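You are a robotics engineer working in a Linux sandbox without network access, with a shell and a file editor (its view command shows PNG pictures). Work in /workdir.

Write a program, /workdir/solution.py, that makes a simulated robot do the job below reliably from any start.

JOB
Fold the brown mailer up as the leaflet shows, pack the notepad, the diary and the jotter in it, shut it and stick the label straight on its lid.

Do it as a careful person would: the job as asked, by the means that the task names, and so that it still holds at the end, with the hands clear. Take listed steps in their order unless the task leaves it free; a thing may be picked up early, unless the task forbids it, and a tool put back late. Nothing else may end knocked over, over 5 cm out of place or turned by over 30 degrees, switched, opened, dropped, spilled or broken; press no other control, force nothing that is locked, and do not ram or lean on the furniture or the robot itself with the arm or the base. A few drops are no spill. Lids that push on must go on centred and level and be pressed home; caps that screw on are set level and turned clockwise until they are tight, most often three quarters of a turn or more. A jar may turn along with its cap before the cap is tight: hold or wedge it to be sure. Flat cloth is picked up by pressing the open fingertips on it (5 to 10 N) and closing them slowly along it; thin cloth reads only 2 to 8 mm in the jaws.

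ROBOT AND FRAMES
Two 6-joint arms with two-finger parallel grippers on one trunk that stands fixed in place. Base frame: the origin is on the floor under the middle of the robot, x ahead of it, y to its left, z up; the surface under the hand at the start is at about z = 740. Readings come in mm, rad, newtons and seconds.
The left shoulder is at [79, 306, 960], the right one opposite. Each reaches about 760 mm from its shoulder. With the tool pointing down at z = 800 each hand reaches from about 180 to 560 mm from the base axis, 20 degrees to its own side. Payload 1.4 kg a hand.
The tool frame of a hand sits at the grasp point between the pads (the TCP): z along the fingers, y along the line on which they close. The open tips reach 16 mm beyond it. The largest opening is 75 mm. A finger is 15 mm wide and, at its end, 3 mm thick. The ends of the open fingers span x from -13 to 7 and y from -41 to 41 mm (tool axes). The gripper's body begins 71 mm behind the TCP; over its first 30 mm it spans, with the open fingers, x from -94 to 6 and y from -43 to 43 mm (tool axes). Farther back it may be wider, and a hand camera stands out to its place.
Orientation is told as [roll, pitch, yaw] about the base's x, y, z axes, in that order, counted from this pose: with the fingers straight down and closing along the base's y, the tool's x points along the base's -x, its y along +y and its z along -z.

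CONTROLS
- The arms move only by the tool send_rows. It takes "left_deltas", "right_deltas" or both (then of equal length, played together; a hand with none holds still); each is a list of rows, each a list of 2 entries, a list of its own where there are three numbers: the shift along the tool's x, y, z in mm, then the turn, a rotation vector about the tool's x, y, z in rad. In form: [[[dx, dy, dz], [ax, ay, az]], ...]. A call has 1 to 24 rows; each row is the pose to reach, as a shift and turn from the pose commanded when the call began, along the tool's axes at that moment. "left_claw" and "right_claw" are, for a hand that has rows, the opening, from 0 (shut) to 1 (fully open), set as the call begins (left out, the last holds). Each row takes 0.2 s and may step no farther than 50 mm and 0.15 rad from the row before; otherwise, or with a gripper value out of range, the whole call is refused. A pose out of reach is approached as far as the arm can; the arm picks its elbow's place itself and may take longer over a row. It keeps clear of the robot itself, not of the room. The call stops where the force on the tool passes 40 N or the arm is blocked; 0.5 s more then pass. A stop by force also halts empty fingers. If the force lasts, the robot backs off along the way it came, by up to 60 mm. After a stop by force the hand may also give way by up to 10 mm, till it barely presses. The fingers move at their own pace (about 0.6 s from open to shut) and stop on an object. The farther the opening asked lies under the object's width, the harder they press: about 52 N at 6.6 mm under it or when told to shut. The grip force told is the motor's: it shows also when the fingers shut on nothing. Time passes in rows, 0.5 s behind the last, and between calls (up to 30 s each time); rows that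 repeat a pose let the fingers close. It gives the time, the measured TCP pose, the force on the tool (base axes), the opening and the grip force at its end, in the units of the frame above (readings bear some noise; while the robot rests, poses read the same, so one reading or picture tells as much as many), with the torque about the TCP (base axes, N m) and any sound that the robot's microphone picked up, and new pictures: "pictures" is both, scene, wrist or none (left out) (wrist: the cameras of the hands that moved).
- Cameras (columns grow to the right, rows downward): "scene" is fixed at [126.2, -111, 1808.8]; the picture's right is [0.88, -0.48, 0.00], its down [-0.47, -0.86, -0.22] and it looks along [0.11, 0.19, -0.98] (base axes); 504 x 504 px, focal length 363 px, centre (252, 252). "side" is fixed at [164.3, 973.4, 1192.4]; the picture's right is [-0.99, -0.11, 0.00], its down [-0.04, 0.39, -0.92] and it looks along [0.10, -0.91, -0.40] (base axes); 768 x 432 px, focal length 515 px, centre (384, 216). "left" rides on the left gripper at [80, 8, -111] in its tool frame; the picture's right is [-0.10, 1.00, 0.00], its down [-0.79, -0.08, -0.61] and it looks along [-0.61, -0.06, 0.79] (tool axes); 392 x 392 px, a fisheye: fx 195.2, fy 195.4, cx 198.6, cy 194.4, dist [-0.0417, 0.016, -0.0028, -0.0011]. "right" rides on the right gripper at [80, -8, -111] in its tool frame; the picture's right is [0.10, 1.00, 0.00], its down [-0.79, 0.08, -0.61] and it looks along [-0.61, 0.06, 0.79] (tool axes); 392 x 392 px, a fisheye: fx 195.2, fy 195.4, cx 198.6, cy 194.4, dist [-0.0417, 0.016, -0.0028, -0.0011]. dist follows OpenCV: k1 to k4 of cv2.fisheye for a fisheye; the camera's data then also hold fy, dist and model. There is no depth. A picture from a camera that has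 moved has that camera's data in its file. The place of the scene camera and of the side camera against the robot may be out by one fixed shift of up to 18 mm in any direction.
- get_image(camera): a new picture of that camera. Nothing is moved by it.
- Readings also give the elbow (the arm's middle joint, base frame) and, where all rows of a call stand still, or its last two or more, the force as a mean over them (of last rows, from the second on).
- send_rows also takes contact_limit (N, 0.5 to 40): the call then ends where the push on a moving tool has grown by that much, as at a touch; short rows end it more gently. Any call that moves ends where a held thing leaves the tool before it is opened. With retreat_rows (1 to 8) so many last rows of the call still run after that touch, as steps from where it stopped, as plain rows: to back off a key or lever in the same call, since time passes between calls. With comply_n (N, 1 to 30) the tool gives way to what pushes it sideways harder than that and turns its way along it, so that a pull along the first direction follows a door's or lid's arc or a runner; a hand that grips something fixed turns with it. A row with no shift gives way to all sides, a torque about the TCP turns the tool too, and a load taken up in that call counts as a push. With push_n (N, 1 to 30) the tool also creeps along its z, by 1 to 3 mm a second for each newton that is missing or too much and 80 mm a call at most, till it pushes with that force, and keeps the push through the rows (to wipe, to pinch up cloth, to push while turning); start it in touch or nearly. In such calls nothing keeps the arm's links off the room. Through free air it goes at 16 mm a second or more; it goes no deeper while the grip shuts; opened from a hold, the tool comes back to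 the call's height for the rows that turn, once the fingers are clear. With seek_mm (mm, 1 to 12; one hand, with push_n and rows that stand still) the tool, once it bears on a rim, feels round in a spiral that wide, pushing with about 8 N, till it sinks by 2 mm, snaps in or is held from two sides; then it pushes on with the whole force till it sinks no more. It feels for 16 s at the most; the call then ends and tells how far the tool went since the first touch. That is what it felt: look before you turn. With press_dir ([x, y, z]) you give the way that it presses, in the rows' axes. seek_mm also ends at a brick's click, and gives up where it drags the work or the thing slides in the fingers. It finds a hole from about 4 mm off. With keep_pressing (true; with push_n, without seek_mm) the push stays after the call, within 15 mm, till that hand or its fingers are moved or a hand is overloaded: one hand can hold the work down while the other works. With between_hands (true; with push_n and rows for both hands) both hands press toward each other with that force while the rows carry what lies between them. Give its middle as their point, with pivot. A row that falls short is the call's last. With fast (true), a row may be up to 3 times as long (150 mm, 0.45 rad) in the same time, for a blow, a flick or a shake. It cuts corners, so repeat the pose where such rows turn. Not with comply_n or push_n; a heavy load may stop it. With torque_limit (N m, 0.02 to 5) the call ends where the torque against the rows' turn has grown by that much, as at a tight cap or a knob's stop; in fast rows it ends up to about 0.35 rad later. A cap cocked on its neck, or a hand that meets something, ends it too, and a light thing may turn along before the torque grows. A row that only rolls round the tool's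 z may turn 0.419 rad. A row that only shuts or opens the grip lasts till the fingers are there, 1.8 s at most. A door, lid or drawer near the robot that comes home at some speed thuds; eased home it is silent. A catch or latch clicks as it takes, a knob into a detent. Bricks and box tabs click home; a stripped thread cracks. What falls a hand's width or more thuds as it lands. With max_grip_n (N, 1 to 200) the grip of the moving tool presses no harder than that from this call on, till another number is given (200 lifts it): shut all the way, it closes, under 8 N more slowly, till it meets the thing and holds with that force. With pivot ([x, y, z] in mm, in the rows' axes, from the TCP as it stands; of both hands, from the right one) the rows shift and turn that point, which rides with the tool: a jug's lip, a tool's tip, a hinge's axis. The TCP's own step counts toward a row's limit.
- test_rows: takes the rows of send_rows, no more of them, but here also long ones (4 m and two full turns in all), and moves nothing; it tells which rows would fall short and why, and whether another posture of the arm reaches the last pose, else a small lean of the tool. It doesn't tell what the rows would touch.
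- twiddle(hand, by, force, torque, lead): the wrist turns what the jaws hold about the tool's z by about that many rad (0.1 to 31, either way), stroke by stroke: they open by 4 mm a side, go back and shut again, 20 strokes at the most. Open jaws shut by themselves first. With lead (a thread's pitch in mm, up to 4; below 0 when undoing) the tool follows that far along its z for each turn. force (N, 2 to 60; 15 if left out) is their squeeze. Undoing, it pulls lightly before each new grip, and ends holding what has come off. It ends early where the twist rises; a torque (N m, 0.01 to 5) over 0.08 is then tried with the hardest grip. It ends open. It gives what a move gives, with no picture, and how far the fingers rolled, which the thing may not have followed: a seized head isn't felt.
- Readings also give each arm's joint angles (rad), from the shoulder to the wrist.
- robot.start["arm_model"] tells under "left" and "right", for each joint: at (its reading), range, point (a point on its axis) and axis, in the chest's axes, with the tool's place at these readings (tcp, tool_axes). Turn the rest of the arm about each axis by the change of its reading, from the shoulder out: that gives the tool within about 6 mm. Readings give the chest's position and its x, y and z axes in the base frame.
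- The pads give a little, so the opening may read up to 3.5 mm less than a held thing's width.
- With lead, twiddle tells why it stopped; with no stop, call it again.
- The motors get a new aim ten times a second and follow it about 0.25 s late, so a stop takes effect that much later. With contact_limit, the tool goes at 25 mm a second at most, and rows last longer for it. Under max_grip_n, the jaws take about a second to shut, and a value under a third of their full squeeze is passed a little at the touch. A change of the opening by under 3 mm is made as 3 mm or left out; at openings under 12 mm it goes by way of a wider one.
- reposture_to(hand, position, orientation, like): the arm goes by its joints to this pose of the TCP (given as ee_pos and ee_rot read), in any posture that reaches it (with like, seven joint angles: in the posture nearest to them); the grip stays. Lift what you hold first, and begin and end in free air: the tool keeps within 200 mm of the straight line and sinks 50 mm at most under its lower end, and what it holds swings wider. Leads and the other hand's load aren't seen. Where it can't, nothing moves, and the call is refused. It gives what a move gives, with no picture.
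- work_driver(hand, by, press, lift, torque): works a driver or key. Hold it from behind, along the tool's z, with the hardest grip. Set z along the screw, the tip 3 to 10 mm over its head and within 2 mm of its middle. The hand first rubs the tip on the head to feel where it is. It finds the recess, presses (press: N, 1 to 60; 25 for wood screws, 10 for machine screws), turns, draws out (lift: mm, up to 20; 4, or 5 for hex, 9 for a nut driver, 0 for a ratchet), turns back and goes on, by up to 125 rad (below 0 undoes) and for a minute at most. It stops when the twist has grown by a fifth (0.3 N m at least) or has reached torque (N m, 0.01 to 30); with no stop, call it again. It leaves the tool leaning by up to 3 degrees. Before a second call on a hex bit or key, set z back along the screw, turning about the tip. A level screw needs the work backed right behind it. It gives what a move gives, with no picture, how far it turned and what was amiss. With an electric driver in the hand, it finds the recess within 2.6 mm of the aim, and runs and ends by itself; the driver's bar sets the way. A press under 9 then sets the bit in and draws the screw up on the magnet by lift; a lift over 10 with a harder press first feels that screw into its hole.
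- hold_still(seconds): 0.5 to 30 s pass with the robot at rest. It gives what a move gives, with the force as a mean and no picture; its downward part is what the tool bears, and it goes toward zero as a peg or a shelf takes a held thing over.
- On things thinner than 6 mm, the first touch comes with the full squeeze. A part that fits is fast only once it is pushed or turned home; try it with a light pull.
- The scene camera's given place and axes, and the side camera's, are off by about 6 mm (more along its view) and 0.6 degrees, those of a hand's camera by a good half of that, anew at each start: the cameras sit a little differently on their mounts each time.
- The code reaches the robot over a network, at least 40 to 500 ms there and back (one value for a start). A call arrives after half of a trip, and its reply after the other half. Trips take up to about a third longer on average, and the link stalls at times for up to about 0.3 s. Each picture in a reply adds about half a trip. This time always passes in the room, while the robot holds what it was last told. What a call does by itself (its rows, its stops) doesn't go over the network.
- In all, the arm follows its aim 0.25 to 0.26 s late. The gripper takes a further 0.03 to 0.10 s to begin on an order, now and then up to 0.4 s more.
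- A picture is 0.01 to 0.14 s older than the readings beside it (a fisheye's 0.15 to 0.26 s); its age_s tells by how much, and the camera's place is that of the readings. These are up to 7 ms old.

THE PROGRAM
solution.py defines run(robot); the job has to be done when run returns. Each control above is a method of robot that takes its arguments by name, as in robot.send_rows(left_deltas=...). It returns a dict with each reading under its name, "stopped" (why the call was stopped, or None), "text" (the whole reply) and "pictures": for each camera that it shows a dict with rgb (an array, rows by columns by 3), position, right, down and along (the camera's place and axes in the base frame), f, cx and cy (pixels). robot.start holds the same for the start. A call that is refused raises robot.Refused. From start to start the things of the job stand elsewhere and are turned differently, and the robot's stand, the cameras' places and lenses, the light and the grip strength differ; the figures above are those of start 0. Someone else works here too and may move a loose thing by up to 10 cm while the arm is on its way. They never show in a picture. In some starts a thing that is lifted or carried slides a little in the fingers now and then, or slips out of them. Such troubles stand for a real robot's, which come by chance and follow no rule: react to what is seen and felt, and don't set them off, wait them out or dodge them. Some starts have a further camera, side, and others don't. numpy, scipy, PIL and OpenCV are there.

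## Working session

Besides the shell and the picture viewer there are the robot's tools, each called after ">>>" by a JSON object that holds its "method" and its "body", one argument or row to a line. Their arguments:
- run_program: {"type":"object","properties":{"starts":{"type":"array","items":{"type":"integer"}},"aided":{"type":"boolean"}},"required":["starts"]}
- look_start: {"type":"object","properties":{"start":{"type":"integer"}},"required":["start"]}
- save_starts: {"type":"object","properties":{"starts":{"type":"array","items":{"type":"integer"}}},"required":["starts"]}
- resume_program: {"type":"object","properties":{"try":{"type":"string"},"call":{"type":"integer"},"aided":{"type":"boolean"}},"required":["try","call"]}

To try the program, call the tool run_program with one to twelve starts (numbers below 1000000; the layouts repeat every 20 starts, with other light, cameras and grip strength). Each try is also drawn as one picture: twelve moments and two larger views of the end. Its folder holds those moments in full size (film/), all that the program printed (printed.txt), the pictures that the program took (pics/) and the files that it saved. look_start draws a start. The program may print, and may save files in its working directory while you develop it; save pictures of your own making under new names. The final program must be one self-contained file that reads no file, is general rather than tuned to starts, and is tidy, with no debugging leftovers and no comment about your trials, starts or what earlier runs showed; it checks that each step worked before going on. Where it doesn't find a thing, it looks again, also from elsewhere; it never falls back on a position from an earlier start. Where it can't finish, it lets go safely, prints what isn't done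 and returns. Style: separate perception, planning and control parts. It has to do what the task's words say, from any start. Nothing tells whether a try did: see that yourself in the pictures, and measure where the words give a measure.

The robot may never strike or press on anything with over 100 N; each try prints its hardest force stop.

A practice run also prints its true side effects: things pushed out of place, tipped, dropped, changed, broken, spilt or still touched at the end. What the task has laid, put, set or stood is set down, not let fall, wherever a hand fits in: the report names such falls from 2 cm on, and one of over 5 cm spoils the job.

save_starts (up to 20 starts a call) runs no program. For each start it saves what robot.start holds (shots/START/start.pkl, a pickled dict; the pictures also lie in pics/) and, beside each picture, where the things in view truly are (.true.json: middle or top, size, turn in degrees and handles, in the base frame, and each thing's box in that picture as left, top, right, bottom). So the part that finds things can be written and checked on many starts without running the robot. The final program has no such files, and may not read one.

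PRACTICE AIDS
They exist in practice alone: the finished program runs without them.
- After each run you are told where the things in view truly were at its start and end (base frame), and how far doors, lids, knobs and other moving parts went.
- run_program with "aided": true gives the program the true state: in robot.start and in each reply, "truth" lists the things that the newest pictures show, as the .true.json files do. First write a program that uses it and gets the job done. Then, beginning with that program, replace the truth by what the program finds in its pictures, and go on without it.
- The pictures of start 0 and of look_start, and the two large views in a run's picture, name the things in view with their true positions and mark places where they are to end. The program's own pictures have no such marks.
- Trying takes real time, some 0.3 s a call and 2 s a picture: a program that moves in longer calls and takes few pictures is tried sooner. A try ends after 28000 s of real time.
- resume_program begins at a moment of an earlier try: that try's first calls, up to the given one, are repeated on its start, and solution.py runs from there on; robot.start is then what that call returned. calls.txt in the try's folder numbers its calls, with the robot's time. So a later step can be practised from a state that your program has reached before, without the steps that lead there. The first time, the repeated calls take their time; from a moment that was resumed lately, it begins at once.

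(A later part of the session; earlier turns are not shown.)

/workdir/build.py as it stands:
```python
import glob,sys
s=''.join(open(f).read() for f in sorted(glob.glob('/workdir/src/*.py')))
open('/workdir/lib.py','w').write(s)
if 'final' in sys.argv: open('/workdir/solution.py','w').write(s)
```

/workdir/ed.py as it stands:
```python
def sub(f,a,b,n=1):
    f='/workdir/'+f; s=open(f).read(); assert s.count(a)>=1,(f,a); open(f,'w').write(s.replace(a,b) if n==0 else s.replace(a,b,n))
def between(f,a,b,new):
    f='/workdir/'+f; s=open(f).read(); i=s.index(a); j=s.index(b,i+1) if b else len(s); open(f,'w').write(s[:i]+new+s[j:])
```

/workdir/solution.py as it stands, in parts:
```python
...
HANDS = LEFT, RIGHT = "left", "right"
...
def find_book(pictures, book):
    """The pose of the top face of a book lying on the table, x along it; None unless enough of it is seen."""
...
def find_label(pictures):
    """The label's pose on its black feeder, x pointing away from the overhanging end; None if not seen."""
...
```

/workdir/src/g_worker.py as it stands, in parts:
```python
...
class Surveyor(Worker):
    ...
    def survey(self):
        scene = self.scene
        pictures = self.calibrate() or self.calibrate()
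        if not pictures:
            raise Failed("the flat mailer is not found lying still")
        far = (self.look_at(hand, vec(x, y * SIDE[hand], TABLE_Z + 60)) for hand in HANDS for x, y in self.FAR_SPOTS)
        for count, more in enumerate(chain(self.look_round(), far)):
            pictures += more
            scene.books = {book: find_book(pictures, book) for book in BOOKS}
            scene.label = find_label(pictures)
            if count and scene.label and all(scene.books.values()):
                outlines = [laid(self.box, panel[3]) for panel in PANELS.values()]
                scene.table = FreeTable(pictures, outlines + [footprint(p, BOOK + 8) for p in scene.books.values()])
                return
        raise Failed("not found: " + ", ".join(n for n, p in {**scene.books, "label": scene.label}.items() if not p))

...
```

View /workdir/v609.png

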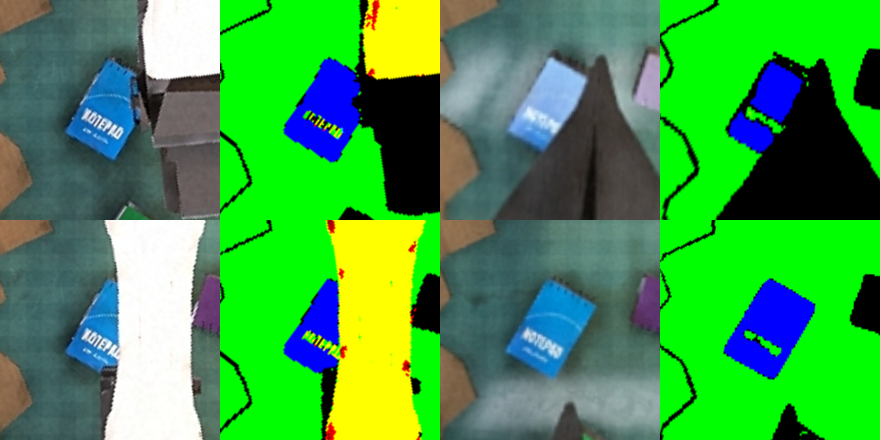

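```bash
cd /workdir; grep -n "self.sight(" src/i_packer.py; grep -n "def look_at" -A22 src/g_worker.py; grep -n "^HANDS\|^LEFT" src/*.py; sed -n 40,140p src/i_packer.py | grep -n "look\|sight"
```

```text
58:        if not self.sight(book, among):
70:        self.sight(book, among)
90:        self.sight(book, among)
98:            if self.sight(book, among, self.scene.look(LEFT)):
149:    def look_at(self, hand, point):
150-        """Pictures of a point from close above it."""
151-        arm = self.rig[hand]
152-        shoulder = arm.model.points[0]
153-        x, y = (point - shoulder)[:2]
154-        reach, heading = np.hypot(x, y), rz(np.degrees(np.arctan2(y, x)))
155-        place = (*(shoulder + np.clip(reach, 240, 530) * heading[:, 0])[:2], point[2] + 125)
156-        self.travel(hand, Aim(place, heading @ hand_axes(0, np.interp(reach, (340, 530), (0, 38)), 0)))
157-        return self.scene.look(hand, "scene")
158-
159-    def travel(self, hand, aim, **options):
160-        self.rig.move({hand: self.rig[hand].route(aim)}, rest=1, **options)
161-
162-    def step_aside(self, hand):
163-        """Park a hand at its own side; if the other arm is in its way, it first moves out without turning."""
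164-        aside = Aim((320, 330 * SIDE[hand], TABLE_Z + 200), hand_axes())
165-        try:
166-            self.travel(hand, aside)
167-        except Blocked:
168-            self.rig.move({hand: self.rig[hand].aim.shifted((0, 130 * SIDE[hand], 0))})
169-            self.travel(hand, aside)
170-
171-    def back_off(self, hand):
src/a_geometry.py:23:HANDS = LEFT, RIGHT = "left", "right"
19:        if not self.sight(book, among):
31:        self.sight(book, among)
51:        self.sight(book, among)
59:            if self.sight(book, among, self.scene.look(LEFT)):
```

```bash
cd /workdir; python3 - <<'E'
from ed import *
sub('src/g_worker.py','''            scene.label = find_label(pictures)
            if count and scene.label''','''            if count >= 2:                          # a lamp's reflection may hide a book from the fixed camera
                by_hand = [p for p in pictures if p.name in HANDS]
                scene.books = {book: pose or find_book(by_hand, book) for book, pose in scene.books.items()}
            scene.label = find_label(pictures)
            if count and scene.label''')
E
python3 build.py; python3 build.py final; diff final_178.py solution.py; python3 -c "import solution; print(solution.run)"; awk 'length>120' solution.py | wc -l; cp solution.py final_179.py
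```

```text
729c729,730
<         trust = np.minimum(np.interp(p.light, (140, 190), (1, 0.15)), 1 - 0.7 * glare)
---
>         burnt_out = np.interp(p.rgb.min(2), (215, 240), (0, 1))
>         trust = np.minimum(np.interp(p.light, (140, 190), (1, 0.15)), 1 - 0.7 * glare) * (1 - burnt_out)
1637a1639,1641
>             if count >= 2:                          # a lamp's reflection may hide a book from the fixed camera
>                 by_hand = [p for p in pictures if p.name in HANDS]
>                 scene.books = {book: pose or find_book(by_hand, book) for book, pose in scene.books.items()}
<function run at 0x7fb40eb6d1c0>
0
```

>>> {"method": "run_program", "body": {
  "starts": [603,702,705,707,708,711,713,714,716,718,723,730]
}}

```text
start 603: the program ran to its end; ended at 794 s after 532 calls; force stops 0; side effects: none; picture: runs/179_start603/film.png
truly, at the start (base frame, mm): brown mailer middle [353.0, 103.0, 741.0], turned -89.0 degrees; notepad middle [314.0, 564.0, 748.0], turned 166.0 degrees; brown mailer inside top [357.0, 104.0, 743.0], turned -89.0 degrees; diary middle [454.0, 553.0, 748.0], turned -152.0 degrees; jotter middle [511.0, 375.0, 748.0], turned 42.0 degrees; label middle [245.0, -223.0, 815.0], turned -55.0 degrees; brown mailer right front ear middle [269.0, -29.0, 741.0], turned to -0.0 degrees (shut 90.0, open 0.0); brown mailer front wall middle [265.0, 102.0, 741.0], turned to 0.0 degrees (shut 90.0, open 0.0); brown mailer right outer wall middle [356.0, -34.0, 741.0], turned to -0.0 degrees (shut 90.0, open 0.0); brown mailer right wall top middle [356.0, -66.0, 741.0], turned to 0.0 degrees (shut 90.0, open 0.0); brown mailer left inner wall middle [350.0, 305.0, 741.0], turned to 0.0 degrees (shut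 90.0, open 0.0); brown mailer right inner wall middle [357.0, -98.0, 741.0], turned to 0.0 degrees (shut 90.0, open 0.0); brown mailer left wall top middle [350.0, 273.0, 741.0], turned to 0.0 degrees (shut 90.0, open 0.0); brown mailer right back ear middle [442.0, -26.0, 741.0], turned to 0.0 degrees (shut 90.0, open 0.0); label feeder middle [276.0, -201.0, 777.0], turned -55.0 degrees; brown mailer left outer wall middle [351.0, 241.0, 741.0], turned to -0.0 degrees (shut 90.0, open 0.0)
truly, at the end (base frame, mm): brown mailer middle [437.0, 44.0, 741.0], turned -85.0 degrees; notepad middle [438.0, 45.0, 751.0], turned 94.0 degrees; brown mailer inside top [441.0, 44.0, 743.0], turned -85.0 degrees; diary middle [438.0, 42.0, 767.0], turned 95.0 degrees; jotter middle [436.0, 43.0, 783.0], turned -85.0 degrees; label middle [433.0, 25.0, 799.0], turned -83.0 degrees; brown mailer lid middle [437.0, 44.0, 797.0], turned to 91.2 degrees (shut 90.0, open 0.0); brown mailer right wall top middle [446.0, -61.0, 799.0], turned to 90.8 degrees (shut 90.0, open 0.0); brown mailer back wall middle [495.0, 49.0, 771.0], turned to 91.1 degrees (shut 90.0, open 0.0); brown mailer left wall top middle [427.0, 149.0, 799.0], turned to 93.6 degrees (shut 90.0, open 0.0); brown mailer tuck flap middle [380.0, 39.0, 769.0], turned to 88.3 degrees (shut 90.0, open 0.0); brown mailer front wall middle [377.0, 39.0, 770.0], turned to 89.3 degrees (shut 90.0, open 0.0); brown mailer right inner wall middle [445.0, -57.0, 771.0], turned to 88.4 degrees (shut 90.0, open 0.0); brown mailer right back ear middle [478.0, -58.0, 769.0], turned to 89.5 degrees (shut 90.0, open 0.0); brown mailer left lid wing middle [429.0, 136.0, 776.0], turned to 102.0 degrees (shut 90.0, open 0.0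); brown mailer right outer wall middle [446.0, -64.0, 771.0], turned to 89.5 degrees (shut 90.0, open 0.0)
truly, parts that move: brown mailer right front ear turns from 90 (shut) to 0 (open) degrees: -0 at the start, -78.9 to 167.6 on the way, 89.5 at the end; brown mailer front wall turns from 90 (shut) to 0 (open) degrees: 0 at the start, 0 to 162 on the way, 89.3 at the end; brown mailer right outer wall turns from 90 (shut) to 0 (open) degrees: -0 at the start, -0 to 90.5 on the way, 89.5 at the end; brown mailer right wall top turns from 90 (shut) to 0 (open) degrees: 0 at the start, 0 to 98.2 on the way, 90.8 at the end; brown mailer left inner wall turns from 90 (shut) to 0 (open) degrees: 0 at the start, 0 to 109.6 on the way, 85.7 at the end; brown mailer right inner wall turns from 90 (shut) to 0 (open) degrees: 0 at the start, 0 to 105.7 on the way, 88.4 at the end; brown mailer left wall top turns from 90 (shut) to 0 (open) degrees: 0 at the start, 0 to 98.7 on the way, 93.6 at the end; brown mailer right back ear turns from 90 (shut) to 0 (open) degrees: 0 at the start, 0 to 172 on the way, 89.5 at the end
The mailer is folded, packed, shut and labelled.

start 702: the program ran to its end; ended at 908 s after 548 calls; force stops 0; side effects: none; picture: runs/179_start702/film.png
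truly, at the start (base frame, mm): brown mailer middle [403.0, 29.0, 741.0], turned -122.0 degrees; notepad middle [375.0, 424.0, 748.0], turned -41.0 degrees; brown mailer inside top [406.0, 27.0, 743.0], turned -122.0 degrees; diary middle [430.0, 302.0, 748.0], turned 110.0 degrees; jotter middle [638.0, 253.0, 748.0], turned -19.0 degrees; label middle [423.0, -355.0, 815.0], turned -111.0 degrees; brown mailer right front ear middle [259.0, -35.0, 741.0], turned to -0.0 degrees (shut 90.0, open 0.0); brown mailer right outer wall middle [329.0, -87.0, 741.0], turned to -0.0 degrees (shut 90.0, open 0.0); brown mailer right wall top middle [312.0, -114.0, 741.0], turned to 0.0 degrees (shut 90.0, open 0.0); brown mailer right inner wall middle [295.0, -141.0, 741.0], turned to 0.0 degrees (shut 90.0, open 0.0); brown mailer front wall middle [329.0, 76.0, 741.0], turned to 0.0 degrees (shut 90.0, open 0.0); brown mailer left front ear middle [400.0, 186.0, 741.0], turned to -0.0 degrees (shut 90.0, open 0.0); brown mailer right back ear middle [406.0, -128.0, 741.0], turned to 0.0 degrees (shut 90.0, open 0.0); brown mailer left outer wall middle [477.0, 145.0, 741.0], turned to -0.0 degrees (shut 90.0, open 0.0); brown mailer left wall top middle [494.0, 172.0, 741.0], turned to 0.0 degrees (shut 90.0, open 0.0); brown mailer back wall middle [477.0, -18.0, 741.0], turned to -0.0 degrees (shut 90.0, open 0.0)
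truly, at the end (base frame, mm): brown mailer middle [360.0, -9.0, 741.0], turned -93.0 degrees; notepad middle [361.0, -12.0, 751.0], turned -93.0 degrees; brown mailer inside top [364.0, -10.0, 743.0], turned -93.0 degrees; diary middle [352.0, -11.0, 767.0], turned 87.0 degrees; jotter middle [354.0, -12.0, 783.0], turned -93.0 degrees; label middle [362.0, -32.0, 799.0], turned -93.0 degrees; brown mailer lid middle [360.0, -9.0, 797.0], turned to 91.0 degrees (shut 90.0, open 0.0); brown mailer right wall top middle [355.0, -115.0, 799.0], turned to 91.7 degrees (shut 90.0, open 0.0); brown mailer back wall middle [418.0, -12.0, 771.0], turned to 91.3 degrees (shut 90.0, open 0.0); brown mailer left wall top middle [365.0, 96.0, 800.0], turned to 89.4 degrees (shut 90.0, open 0.0); brown mailer right lid wing middle [355.0, -101.0, 776.0], turned to 103.2 degrees (shut 90.0, open 0.0); brown mailer tuck flap middle [304.0, -7.0, 769.0], turned to 88.5 degrees (shut 90.0, open 0.0); brown mailer front wall middle [301.0, -7.0, 770.0], turned to 89.1 degrees (shut 90.0, open 0.0); brown mailer right inner wall middle [355.0, -111.0, 771.0], turned to 87.6 degrees (shut 90.0, open 0.0); brown mailer left lid wing middle [364.0, 83.0, 776.0], turned to 102.6 degrees (shut 90.0, open 0.0); brown mailer right back ear middle [387.0, -116.0, 769.0], turned to 89.5 degrees (shut 90.0, open 0.0)
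truly, parts that move: brown mailer right front ear turns from 90 (shut) to 0 (open) degrees: -0 at the start, -78.9 to 172 on the way, 89.5 at the end; brown mailer right outer wall turns from 90 (shut) to 0 (open) degrees: -0 at the start, -0 to 90.5 on the way, 89.5 at the end; brown mailer right wall top turns from 90 (shut) to 0 (open) degrees: 0 at the start, 0 to 98.4 on the way, 91.7 at the end; brown mailer right inner wall turns from 90 (shut) to 0 (open) degrees: 0 at the start, 0 to 111.4 on the way, 87.6 at the end; brown mailer front wall turns from 90 (shut) to 0 (open) degrees: 0 at the start, 0 to 161.9 on the way, 89.1 at the end; brown mailer left front ear turns from 90 (shut) to 0 (open) degrees: -0 at the start, -78.9 to 165 on the way, 89.5 at the end; brown mailer right back ear turns from 90 (shut) to 0 (open) degrees: 0 at the start, 0 to 172 on the way, 89.5 at the end; brown mailer left outer wall turns from 90 (shut) to 0 (open) degrees: -0 at the start, -0.4 to 90.5 on the way, 89.5 at the end
The mailer is folded, packed, shut and labelled.

start 705: the program ran to its end; ended at 716 s after 495 calls; force stops 0; side effects: none; picture: runs/179_start705/film.png
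truly, at the start (base frame, mm): brown mailer middle [333.0, 7.0, 741.0], turned -97.0 degrees; notepad middle [252.0, 469.0, 748.0], turned 24.0 degrees; brown mailer inside top [337.0, 6.0, 743.0], turned -97.0 degrees; diary middle [395.0, 364.0, 748.0], turned 93.0 degrees; jotter middle [486.0, 336.0, 748.0], turned -78.0 degrees; label middle [294.0, -288.0, 815.0], turned -113.0 degrees; brown mailer front wall middle [245.0, 17.0, 741.0], turned to 0.0 degrees (shut 90.0, open 0.0); brown mailer right front ear middle [231.0, -113.0, 741.0], turned to -0.0 degrees (shut 90.0, open 0.0); brown mailer left inner wall middle [356.0, 207.0, 741.0], turned to -0.0 degrees (shut 90.0, open 0.0); brown mailer right outer wall middle [317.0, -130.0, 741.0], turned to -0.0 degrees (shut 90.0, open 0.0); brown mailer back wall middle [420.0, -4.0, 742.0], turned to 0.0 degrees (shut 90.0, open 0.0); brown mailer left front ear middle [262.0, 147.0, 741.0], turned to -0.0 degrees (shut 90.0, open 0.0); brown mailer left wall top middle [353.0, 175.0, 741.0], turned to -0.0 degrees (shut 90.0, open 0.0); brown mailer right wall top middle [313.0, -162.0, 741.0], turned to -0.0 degrees (shut 90.0, open 0.0); brown mailer left outer wall middle [349.0, 143.0, 741.0], turned to -0.0 degrees (shut 90.0, open 0.0); brown mailer right back ear middle [403.0, -134.0, 742.0], turned to -0.0 degrees (shut 90.0, open 0.0)
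truly, at the end (base frame, mm): brown mailer middle [353.0, 3.0, 741.0], turned -89.0 degrees; notepad middle [353.0, 7.0, 751.0], turned -90.0 degrees; brown mailer inside top [357.0, 3.0, 743.0], turned -89.0 degrees; diary middle [352.0, 1.0, 767.0], turned 91.0 degrees; jotter middle [351.0, 2.0, 783.0], turned -89.0 degrees; label middle [354.0, -18.0, 799.0], turned -89.0 degrees; brown mailer lid middle [354.0, 3.0, 797.0], turned to 91.0 degrees (shut 90.0, open 0.0); brown mailer back wall middle [412.0, 3.0, 771.0], turned to 91.3 degrees (shut 90.0, open 0.0); brown mailer right wall top middle [355.0, -102.0, 800.0], turned to 87.0 degrees (shut 90.0, open 0.0); brown mailer left wall top middle [352.0, 108.0, 800.0], turned to 90.2 degrees (shut 90.0, open 0.0); brown mailer right lid wing middle [354.0, -89.0, 776.0], turned to 103.2 degrees (shut 90.0, open 0.0); brown mailer tuck flap middle [297.0, 2.0, 769.0], turned to 88.5 degrees (shut 90.0, open 0.0); brown mailer left lid wing middle [352.0, 95.0, 776.0], turned to 101.8 degrees (shut 90.0, open 0.0); brown mailer front wall middle [294.0, 2.0, 770.0], turned to 89.2 degrees (shut 90.0, open 0.0); brown mailer right inner wall middle [355.0, -99.0, 771.0], turned to 92.3 degrees (shut 90.0, open 0.0); brown mailer right back ear middle [387.0, -102.0, 769.0], turned to 89.5 degrees (shut 90.0, open 0.0)
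truly, parts that move: brown mailer front wall turns from 90 (shut) to 0 (open) degrees: 0 at the start, 0 to 161.8 on the way, 89.2 at the end; brown mailer right front ear turns from 90 (shut) to 0 (open) degrees: -0 at the start, -78.8 to 170.8 on the way, 89.5 at the end; brown mailer left inner wall turns from 90 (shut) to 0 (open) degrees: -0 at the start, -0 to 110.8 on the way, 89.1 at the end; brown mailer right outer wall turns from 90 (shut) to 0 (open) degrees: -0 at the start, -0 to 90.5 on the way, 89.5 at the end; brown mailer back wall turns from 90 (shut) to 0 (open) degrees: 0 at the start, 0 to 92.3 on the way, 91.3 at the end; brown mailer left front ear turns from 90 (shut) to 0 (open) degrees: -0 at the start, -78.8 to 168.7 on the way, 89.5 at the end; brown mailer left wall top turns from 90 (shut) to 0 (open) degrees: -0 at the start, -0 to 98.3 on the way, 90.2 at the end; brown mailer right wall top turns from 90 (shut) to 0 (open) degrees: -0 at the start, -0 to 98.1 on the way, 87 at the end
The mailer is folded, packed, shut and labelled.

start 707: the program ran to its end; ended at 843 s after 560 calls; force stops 0; side effects: none; picture: runs/179_start707/film.png
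truly, at the start (base frame, mm): brown mailer middle [265.0, 85.0, 741.0], turned -102.0 degrees; notepad middle [542.0, 285.0, 748.0], turned 98.0 degrees; brown mailer inside top [269.0, 84.0, 743.0], turned -102.0 degrees; diary middle [421.0, 236.0, 748.0], turned -64.0 degrees; jotter middle [385.0, 360.0, 748.0], turned -20.0 degrees; label middle [347.0, -341.0, 815.0], turned -57.0 degrees; brown mailer right outer wall middle [238.0, -50.0, 741.0], turned to 0.0 degrees (shut 90.0, open 0.0); brown mailer left inner wall middle [306.0, 283.0, 741.0], turned to 0.0 degrees (shut 90.0, open 0.0); brown mailer left wall top middle [300.0, 252.0, 741.0], turned to 0.0 degrees (shut 90.0, open 0.0); brown mailer left back ear middle [377.0, 196.0, 741.0], turned to 0.0 degrees (shut 90.0, open 0.0); brown mailer right wall top middle [231.0, -81.0, 741.0], turned to 0.0 degrees (shut 90.0, open 0.0); brown mailer right back ear middle [324.0, -61.0, 741.0], turned to 0.0 degrees (shut 90.0, open 0.0); brown mailer left outer wall middle [293.0, 220.0, 741.0], turned to 0.0 degrees (shut 90.0, open 0.0); brown mailer right front ear middle [154.0, -26.0, 741.0], turned to -0.0 degrees (shut 90.0, open 0.0); brown mailer right inner wall middle [225.0, -112.0, 741.0], turned to 0.0 degrees (shut 90.0, open 0.0); brown mailer back wall middle [352.0, 67.0, 741.0], turned to -0.0 degrees (shut 90.0, open 0.0)
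truly, at the end (base frame, mm): brown mailer middle [418.0, -12.0, 741.0], turned -89.0 degrees; notepad middle [417.0, -17.0, 751.0], turned 91.0 degrees; brown mailer inside top [422.0, -12.0, 743.0], turned -89.0 degrees; diary middle [410.0, -12.0, 767.0], turned -88.0 degrees; jotter middle [413.0, -16.0, 783.0], turned -88.0 degrees; label middle [422.0, -33.0, 799.0], turned -90.0 degrees; brown mailer lid middle [419.0, -12.0, 797.0], turned to 91.4 degrees (shut 90.0, open 0.0); brown mailer right wall top middle [419.0, -117.0, 800.0], turned to 89.0 degrees (shut 90.0, open 0.0); brown mailer back wall middle [477.0, -11.0, 771.0], turned to 90.9 degrees (shut 90.0, open 0.0); brown mailer left wall top middle [417.0, 93.0, 799.0], turned to 91.5 degrees (shut 90.0, open 0.0); brown mailer right lid wing middle [420.0, -104.0, 776.0], turned to 103.2 degrees (shut 90.0, open 0.0); brown mailer tuck flap middle [362.0, -13.0, 769.0], turned to 88.1 degrees (shut 90.0, open 0.0); brown mailer front wall middle [359.0, -13.0, 770.0], turned to 89.4 degrees (shut 90.0, open 0.0); brown mailer right inner wall middle [419.0, -113.0, 771.0], turned to 90.3 degrees (shut 90.0, open 0.0); brown mailer left lid wing middle [418.0, 80.0, 776.0], turned to 102.2 degrees (shut 90.0, open 0.0); brown mailer right back ear middle [452.0, -117.0, 769.0], turned to 89.5 degrees (shut 90.0, open 0.0)
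truly, parts that move: brown mailer right outer wall turns from 90 (shut) to 0 (open) degrees: 0 at the start, 0 to 90.5 on the way, 89.5 at the end; brown mailer left inner wall turns from 90 (shut) to 0 (open) degrees: 0 at the start, 0 to 109.3 on the way, 87.8 at the end; brown mailer left wall top turns from 90 (shut) to 0 (open) degrees: 0 at the start, 0 to 98.6 on the way, 91.5 at the end; brown mailer left back ear turns from 90 (shut) to 0 (open) degrees: 0 at the start, 0 to 172 on the way, 89.5 at the end; brown mailer right wall top turns from 90 (shut) to 0 (open) degrees: 0 at the start, 0 to 97.9 on the way, 89 at the end; brown mailer right back ear turns from 90 (shut) to 0 (open) degrees: 0 at the start, 0 to 172 on the way, 89.5 at the end; brown mailer left outer wall turns from 90 (shut) to 0 (open) degrees: 0 at the start, 0 to 90.5 on the way, 89.5 at the end; brown mailer right front ear turns from 90 (shut) to 0 (open) degrees: -0 at the start, -78.8 to 172 on the way, 89.5 at the end
The mailer is folded, packed, shut and labelled.

start 708: the program ran to its end; ended at 778 s after 558 calls; force stops 1, the hardest at 40 N; side effects: none; picture: runs/179_start708/film.png
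truly, at the start (base frame, mm): brown mailer middle [422.0, -48.0, 741.0], turned -117.0 degrees; notepad middle [329.0, 241.0, 748.0], turned -89.0 degrees; brown mailer inside top [426.0, -49.0, 743.0], turned -117.0 degrees; diary middle [505.0, 324.0, 748.0], turned 72.0 degrees; jotter middle [629.0, 169.0, 748.0], turned 8.0 degrees; label middle [554.0, -349.0, 815.0], turned -94.0 degrees; brown mailer right front ear middle [286.0, -125.0, 741.0], turned to -0.0 degrees (shut 90.0, open 0.0); brown mailer left front ear middle [404.0, 108.0, 741.0], turned to -0.0 degrees (shut 90.0, open 0.0); brown mailer right outer wall middle [360.0, -170.0, 741.0], turned to -0.0 degrees (shut 90.0, open 0.0); brown mailer front wall middle [344.0, -8.0, 741.0], turned to 0.0 degrees (shut 90.0, open 0.0); brown mailer right wall top middle [345.0, -199.0, 741.0], turned to 0.0 degrees (shut 90.0, open 0.0); brown mailer right inner wall middle [331.0, -227.0, 741.0], turned to 0.0 degrees (shut 90.0, open 0.0); brown mailer left inner wall middle [513.0, 132.0, 741.0], turned to 0.0 degrees (shut 90.0, open 0.0); brown mailer left wall top middle [499.0, 104.0, 741.0], turned to 0.0 degrees (shut 90.0, open 0.0); brown mailer right back ear middle [440.0, -204.0, 741.0], turned to 0.0 degrees (shut 90.0, open 0.0); brown mailer left outer wall middle [484.0, 75.0, 741.0], turned to -0.0 degrees (shut 90.0, open 0.0)
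truly, at the end (base frame, mm): brown mailer middle [345.0, -6.0, 741.0], turned -91.0 degrees; notepad middle [346.0, -4.0, 751.0], turned -91.0 degrees; brown mailer inside top [349.0, -6.0, 743.0], turned -91.0 degrees; diary middle [341.0, -3.0, 767.0], turned 89.0 degrees; jotter middle [340.0, -13.0, 783.0], turned -92.0 degrees; label middle [348.0, -28.0, 799.0], turned -91.0 degrees; brown mailer lid middle [345.0, -6.0, 797.0], turned to 91.1 degrees (shut 90.0, open 0.0); brown mailer back wall middle [403.0, -7.0, 771.0], turned to 91.2 degrees (shut 90.0, open 0.0); brown mailer right wall top middle [342.0, -111.0, 799.0], turned to 91.4 degrees (shut 90.0, open 0.0); brown mailer left wall top middle [347.0, 99.0, 800.0], turned to 88.0 degrees (shut 90.0, open 0.0); brown mailer right lid wing middle [342.0, -98.0, 776.0], turned to 103.2 degrees (shut 90.0, open 0.0); brown mailer tuck flap middle [288.0, -5.0, 769.0], turned to 88.5 degrees (shut 90.0, open 0.0); brown mailer front wall middle [285.0, -5.0, 770.0], turned to 89.2 degrees (shut 90.0, open 0.0); brown mailer right inner wall middle [342.0, -107.0, 771.0], turned to 87.9 degrees (shut 90.0, open 0.0); brown mailer right back ear middle [374.0, -112.0, 769.0], turned to 89.5 degrees (shut 90.0, open 0.0); brown mailer left lid wing middle [347.0, 87.0, 776.0], turned to 101.9 degrees (shut 90.0, open 0.0)
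truly, parts that move: brown mailer right front ear turns from 90 (shut) to 0 (open) degrees: -0 at the start, -78.8 to 172 on the way, 89.5 at the end; brown mailer left front ear turns from 90 (shut) to 0 (open) degrees: -0 at the start, -78.8 to 165.7 on the way, 89.5 at the end; brown mailer right outer wall turns from 90 (shut) to 0 (open) degrees: -0 at the start, -0 to 90.5 on the way, 89.5 at the end; brown mailer front wall turns from 90 (shut) to 0 (open) degrees: 0 at the start, 0 to 162 on the way, 89.2 at the end; brown mailer right wall top turns from 90 (shut) to 0 (open) degrees: 0 at the start, 0 to 98 on the way, 91.4 at the end; brown mailer right inner wall turns from 90 (shut) to 0 (open) degrees: 0 at the start, 0 to 111.4 on the way, 87.9 at the end; brown mailer left inner wall turns from 90 (shut) to 0 (open) degrees: 0 at the start, 0 to 110.8 on the way, 91.3 at the end; brown mailer left wall top turns from 90 (shut) to 0 (open) degrees: 0 at the start, 0 to 98 on the way, 88 at the end
The mailer is folded, packed, shut and labelled.

start 711: the program ran to its end; ended at 863 s after 542 calls; force stops 0; side effects: none; picture: runs/179_start711/film.png
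truly, at the start (base frame, mm): brown mailer middle [311.0, -78.0, 741.0], turned -88.0 degrees; notepad middle [530.0, 156.0, 748.0], turned -173.0 degrees; brown mailer inside top [315.0, -78.0, 743.0], turned -88.0 degrees; diary middle [258.0, 266.0, 748.0], turned 30.0 degrees; jotter middle [434.0, 324.0, 748.0], turned -120.0 degrees; label middle [398.0, -483.0, 815.0], turned -56.0 degrees; brown mailer front wall middle [223.0, -81.0, 741.0], turned to 0.0 degrees (shut 90.0, open 0.0); brown mailer right outer wall middle [316.0, -215.0, 741.0], turned to 0.0 degrees (shut 90.0, open 0.0); brown mailer back wall middle [399.0, -74.0, 741.0], turned to -0.0 degrees (shut 90.0, open 0.0); brown mailer right front ear middle [229.0, -212.0, 741.0], turned to -0.0 degrees (shut 90.0, open 0.0); brown mailer right back ear middle [403.0, -205.0, 741.0], turned to 0.0 degrees (shut 90.0, open 0.0); brown mailer right wall top middle [318.0, -247.0, 741.0], turned to 0.0 degrees (shut 90.0, open 0.0); brown mailer left wall top middle [304.0, 92.0, 741.0], turned to 0.0 degrees (shut 90.0, open 0.0); brown mailer left inner wall middle [303.0, 124.0, 741.0], turned to 0.0 degrees (shut 90.0, open 0.0); brown mailer right inner wall middle [319.0, -279.0, 741.0], turned to 0.0 degrees (shut 90.0, open 0.0); brown mailer left front ear middle [219.0, 50.0, 741.0], turned to -0.0 degrees (shut 90.0, open 0.0)
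truly, at the end (base frame, mm): brown mailer middle [363.0, -6.0, 741.0], turned -74.0 degrees; notepad middle [364.0, -14.0, 751.0], turned 107.0 degrees; brown mailer inside top [367.0, -5.0, 743.0], turned -74.0 degrees; diary middle [359.0, -9.0, 767.0], turned -72.0 degrees; jotter middle [359.0, -6.0, 783.0], turned 107.0 degrees; label middle [369.0, -26.0, 799.0], turned -73.0 degrees; brown mailer lid middle [363.0, -6.0, 797.0], turned to 91.1 degrees (shut 90.0, open 0.0); brown mailer back wall middle [419.0, 10.0, 771.0], turned to 91.2 degrees (shut 90.0, open 0.0); brown mailer right wall top middle [393.0, -107.0, 799.0], turned to 92.0 degrees (shut 90.0, open 0.0); brown mailer left wall top middle [333.0, 95.0, 800.0], turned to 90.4 degrees (shut 90.0, open 0.0); brown mailer right lid wing middle [389.0, -94.0, 776.0], turned to 103.2 degrees (shut 90.0, open 0.0); brown mailer tuck flap middle [309.0, -22.0, 769.0], turned to 88.5 degrees (shut 90.0, open 0.0); brown mailer right inner wall middle [392.0, -103.0, 771.0], turned to 87.3 degrees (shut 90.0, open 0.0); brown mailer right back ear middle [424.0, -98.0, 769.0], turned to 89.5 degrees (shut 90.0, open 0.0); brown mailer front wall middle [306.0, -23.0, 770.0], turned to 89.2 degrees (shut 90.0, open 0.0); brown mailer left lid wing middle [337.0, 83.0, 776.0], turned to 102.4 degrees (shut 90.0, open 0.0)
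truly, parts that move: brown mailer front wall turns from 90 (shut) to 0 (open) degrees: 0 at the start, 0 to 161.6 on the way, 89.2 at the end; brown mailer right outer wall turns from 90 (shut) to 0 (open) degrees: 0 at the start, 0 to 90.5 on the way, 89.5 at the end; brown mailer back wall turns from 90 (shut) to 0 (open) degrees: -0 at the start, -0 to 91.9 on the way, 91.2 at the end; brown mailer right front ear turns from 90 (shut) to 0 (open) degrees: -0 at the start, -78.8 to 172 on the way, 89.5 at the end; brown mailer right back ear turns from 90 (shut) to 0 (open) degrees: 0 at the start, 0 to 172 on the way, 89.5 at the end; brown mailer right wall top turns from 90 (shut) to 0 (open) degrees: 0 at the start, 0 to 98.2 on the way, 92 at the end; brown mailer left wall top turns from 90 (shut) to 0 (open) degrees: 0 at the start, 0 to 98 on the way, 90.4 at the end; brown mailer left inner wall turns from 90 (shut) to 0 (open) degrees: 0 at the start, 0 to 107.6 on the way, 88.9 at the end
The mailer is folded, packed, shut and labelled.

start 713: the program ran to its end; ended at 863 s after 511 calls; force stops 0; side effects: none; picture: runs/179_start713/film.png
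truly, at the start (base frame, mm): brown mailer middle [289.0, -46.0, 741.0], turned -97.0 degrees; notepad middle [358.0, 457.0, 748.0], turned 13.0 degrees; brown mailer inside top [293.0, -46.0, 743.0], turned -97.0 degrees; diary middle [345.0, 317.0, 748.0], turned 82.0 degrees; jotter middle [448.0, 310.0, 748.0], turned 53.0 degrees; label middle [386.0, -309.0, 815.0], turned -70.0 degrees; brown mailer front wall middle [202.0, -34.0, 741.0], turned to 0.0 degrees (shut 90.0, open 0.0); brown mailer back wall middle [377.0, -57.0, 741.0], turned to -0.0 degrees (shut 90.0, open 0.0); brown mailer right outer wall middle [272.0, -182.0, 741.0], turned to 0.0 degrees (shut 90.0, open 0.0); brown mailer right front ear middle [186.0, -165.0, 741.0], turned to -0.0 degrees (shut 90.0, open 0.0); brown mailer left outer wall middle [307.0, 91.0, 741.0], turned to 0.0 degrees (shut 90.0, open 0.0); brown mailer left front ear middle [220.0, 95.0, 741.0], turned to -0.0 degrees (shut 90.0, open 0.0); brown mailer right wall top middle [268.0, -214.0, 741.0], turned to 0.0 degrees (shut 90.0, open 0.0); brown mailer right back ear middle [358.0, -187.0, 741.0], turned to 0.0 degrees (shut 90.0, open 0.0); brown mailer left back ear middle [392.0, 73.0, 741.0], turned to 0.0 degrees (shut 90.0, open 0.0); brown mailer left wall top middle [311.0, 123.0, 741.0], turned to 0.0 degrees (shut 90.0, open 0.0)
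truly, at the end (base frame, mm): brown mailer middle [346.0, -6.0, 741.0], turned -90.0 degrees; notepad middle [346.0, -5.0, 751.0], turned -91.0 degrees; brown mailer inside top [350.0, -7.0, 743.0], turned -90.0 degrees; diary middle [342.0, -6.0, 767.0], turned 90.0 degrees; jotter middle [343.0, -9.0, 783.0], turned -91.0 degrees; label middle [349.0, -27.0, 799.0], turned -91.0 degrees; brown mailer lid middle [347.0, -6.0, 797.0], turned to 91.1 degrees (shut 90.0, open 0.0); brown mailer right wall top middle [345.0, -112.0, 800.0], turned to 88.3 degrees (shut 90.0, open 0.0); brown mailer back wall middle [405.0, -7.0, 771.0], turned to 91.2 degrees (shut 90.0, open 0.0); brown mailer left wall top middle [347.0, 99.0, 800.0], turned to 90.4 degrees (shut 90.0, open 0.0); brown mailer tuck flap middle [290.0, -6.0, 769.0], turned to 88.4 degrees (shut 90.0, open 0.0); brown mailer right inner wall middle [345.0, -108.0, 771.0], turned to 91.0 degrees (shut 90.0, open 0.0); brown mailer front wall middle [287.0, -6.0, 770.0], turned to 89.3 degrees (shut 90.0, open 0.0); brown mailer right back ear middle [378.0, -112.0, 769.0], turned to 89.5 degrees (shut 90.0, open 0.0); brown mailer left lid wing middle [347.0, 86.0, 776.0], turned to 102.4 degrees (shut 90.0, open 0.0); brown mailer right outer wall middle [345.0, -115.0, 771.0], turned to 89.5 degrees (shut 90.0, open 0.0)
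truly, parts that move: brown mailer front wall turns from 90 (shut) to 0 (open) degrees: 0 at the start, 0 to 162.1 on the way, 89.3 at the end; brown mailer back wall turns from 90 (shut) to 0 (open) degrees: -0 at the start, -0 to 92.3 on the way, 91.2 at the end; brown mailer right outer wall turns from 90 (shut) to 0 (open) degrees: 0 at the start, 0 to 90.5 on the way, 89.5 at the end; brown mailer right front ear turns from 90 (shut) to 0 (open) degrees: -0 at the start, -78.9 to 169.8 on the way, 89.5 at the end; brown mailer left outer wall turns from 90 (shut) to 0 (open) degrees: 0 at the start, 0 to 90.5 on the way, 89.5 at the end; brown mailer left front ear turns from 90 (shut) to 0 (open) degrees: -0 at the start, -78.9 to 172 on the way, 89.5 at the end; brown mailer right wall top turns from 90 (shut) to 0 (open) degrees: 0 at the start, 0 to 98.2 on the way, 88.3 at the end; brown mailer right back ear turns from 90 (shut) to 0 (open) degrees: 0 at the start, 0 to 171.9 on the way, 89.5 at the end
The mailer is folded, packed, shut and labelled.

start 714: the program ran to its end; ended at 814 s after 536 calls; force stops 0; side effects: none; picture: runs/179_start714/film.png
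truly, at the start (base frame, mm): brown mailer middle [360.0, 73.0, 741.0], turned -90.0 degrees; notepad middle [290.0, 380.0, 748.0], turned -83.0 degrees; brown mailer inside top [364.0, 72.0, 743.0], turned -90.0 degrees; diary middle [402.0, 365.0, 748.0], turned 111.0 degrees; jotter middle [539.0, 346.0, 748.0], turned -61.0 degrees; label middle [404.0, -226.0, 815.0], turned -97.0 degrees; brown mailer right front ear middle [273.0, -58.0, 741.0], turned to -0.0 degrees (shut 90.0, open 0.0); brown mailer front wall middle [272.0, 73.0, 741.0], turned to 0.0 degrees (shut 90.0, open 0.0); brown mailer right outer wall middle [360.0, -65.0, 741.0], turned to -0.0 degrees (shut 90.0, open 0.0); brown mailer right wall top middle [360.0, -97.0, 741.0], turned to 0.0 degrees (shut 90.0, open 0.0); brown mailer right inner wall middle [359.0, -129.0, 741.0], turned to 0.0 degrees (shut 90.0, open 0.0); brown mailer left inner wall middle [361.0, 274.0, 741.0], turned to 0.0 degrees (shut 90.0, open 0.0); brown mailer right back ear middle [446.0, -59.0, 741.0], turned to 0.0 degrees (shut 90.0, open 0.0); brown mailer left wall top middle [361.0, 242.0, 741.0], turned to 0.0 degrees (shut 90.0, open 0.0); brown mailer back wall middle [448.0, 72.0, 741.0], turned to -0.0 degrees (shut 90.0, open 0.0); brown mailer left outer wall middle [361.0, 210.0, 741.0], turned to -0.0 degrees (shut 90.0, open 0.0)
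truly, at the end (base frame, mm): brown mailer middle [351.0, 5.0, 741.0], turned -89.0 degrees; notepad middle [351.0, 11.0, 751.0], turned -90.0 degrees; brown mailer inside top [355.0, 5.0, 743.0], turned -89.0 degrees; diary middle [349.0, 5.0, 767.0], turned 91.0 degrees; jotter middle [349.0, 4.0, 783.0], turned -89.0 degrees; label middle [351.0, -15.0, 799.0], turned -90.0 degrees; brown mailer lid middle [352.0, 5.0, 797.0], turned to 91.1 degrees (shut 90.0, open 0.0); brown mailer right wall top middle [353.0, -100.0, 800.0], turned to 87.3 degrees (shut 90.0, open 0.0); brown mailer back wall middle [410.0, 6.0, 771.0], turned to 91.2 degrees (shut 90.0, open 0.0); brown mailer left wall top middle [350.0, 110.0, 799.0], turned to 90.8 degrees (shut 90.0, open 0.0); brown mailer right lid wing middle [352.0, -87.0, 776.0], turned to 103.2 degrees (shut 90.0, open 0.0); brown mailer tuck flap middle [295.0, 4.0, 769.0], turned to 88.5 degrees (shut 90.0, open 0.0); brown mailer front wall middle [292.0, 4.0, 770.0], turned to 89.2 degrees (shut 90.0, open 0.0); brown mailer right inner wall middle [353.0, -96.0, 771.0], turned to 92.0 degrees (shut 90.0, open 0.0); brown mailer left lid wing middle [350.0, 98.0, 776.0], turned to 102.1 degrees (shut 90.0, open 0.0); brown mailer right back ear middle [385.0, -100.0, 769.0], turned to 89.5 degrees (shut 90.0, open 0.0)
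truly, parts that move: brown mailer right front ear turns from 90 (shut) to 0 (open) degrees: -0 at the start, -78.8 to 172 on the way, 89.5 at the end; brown mailer front wall turns from 90 (shut) to 0 (open) degrees: 0 at the start, 0 to 162 on the way, 89.2 at the end; brown mailer right outer wall turns from 90 (shut) to 0 (open) degrees: -0 at the start, -0 to 90.5 on the way, 89.5 at the end; brown mailer right wall top turns from 90 (shut) to 0 (open) degrees: 0 at the start, 0 to 98.7 on the way, 87.3 at the end; brown mailer right inner wall turns from 90 (shut) to 0 (open) degrees: 0 at the start, -0.1 to 112.1 on the way, 92 at the end; brown mailer left inner wall turns from 90 (shut) to 0 (open) degrees: 0 at the start, 0 to 112.6 on the way, 88.4 at the end; brown mailer right back ear turns from 90 (shut) to 0 (open) degrees: 0 at the start, 0 to 171.8 on the way, 89.5 at the end; brown mailer left wall top turns from 90 (shut) to 0 (open) degrees: 0 at the start, 0 to 98.6 on the way, 90.8 at the end
The mailer is folded, packed, shut and labelled.

start 716: the program ran to its end; ended at 905 s after 545 calls; force stops 0; side effects: none; picture: runs/179_start716/film.png
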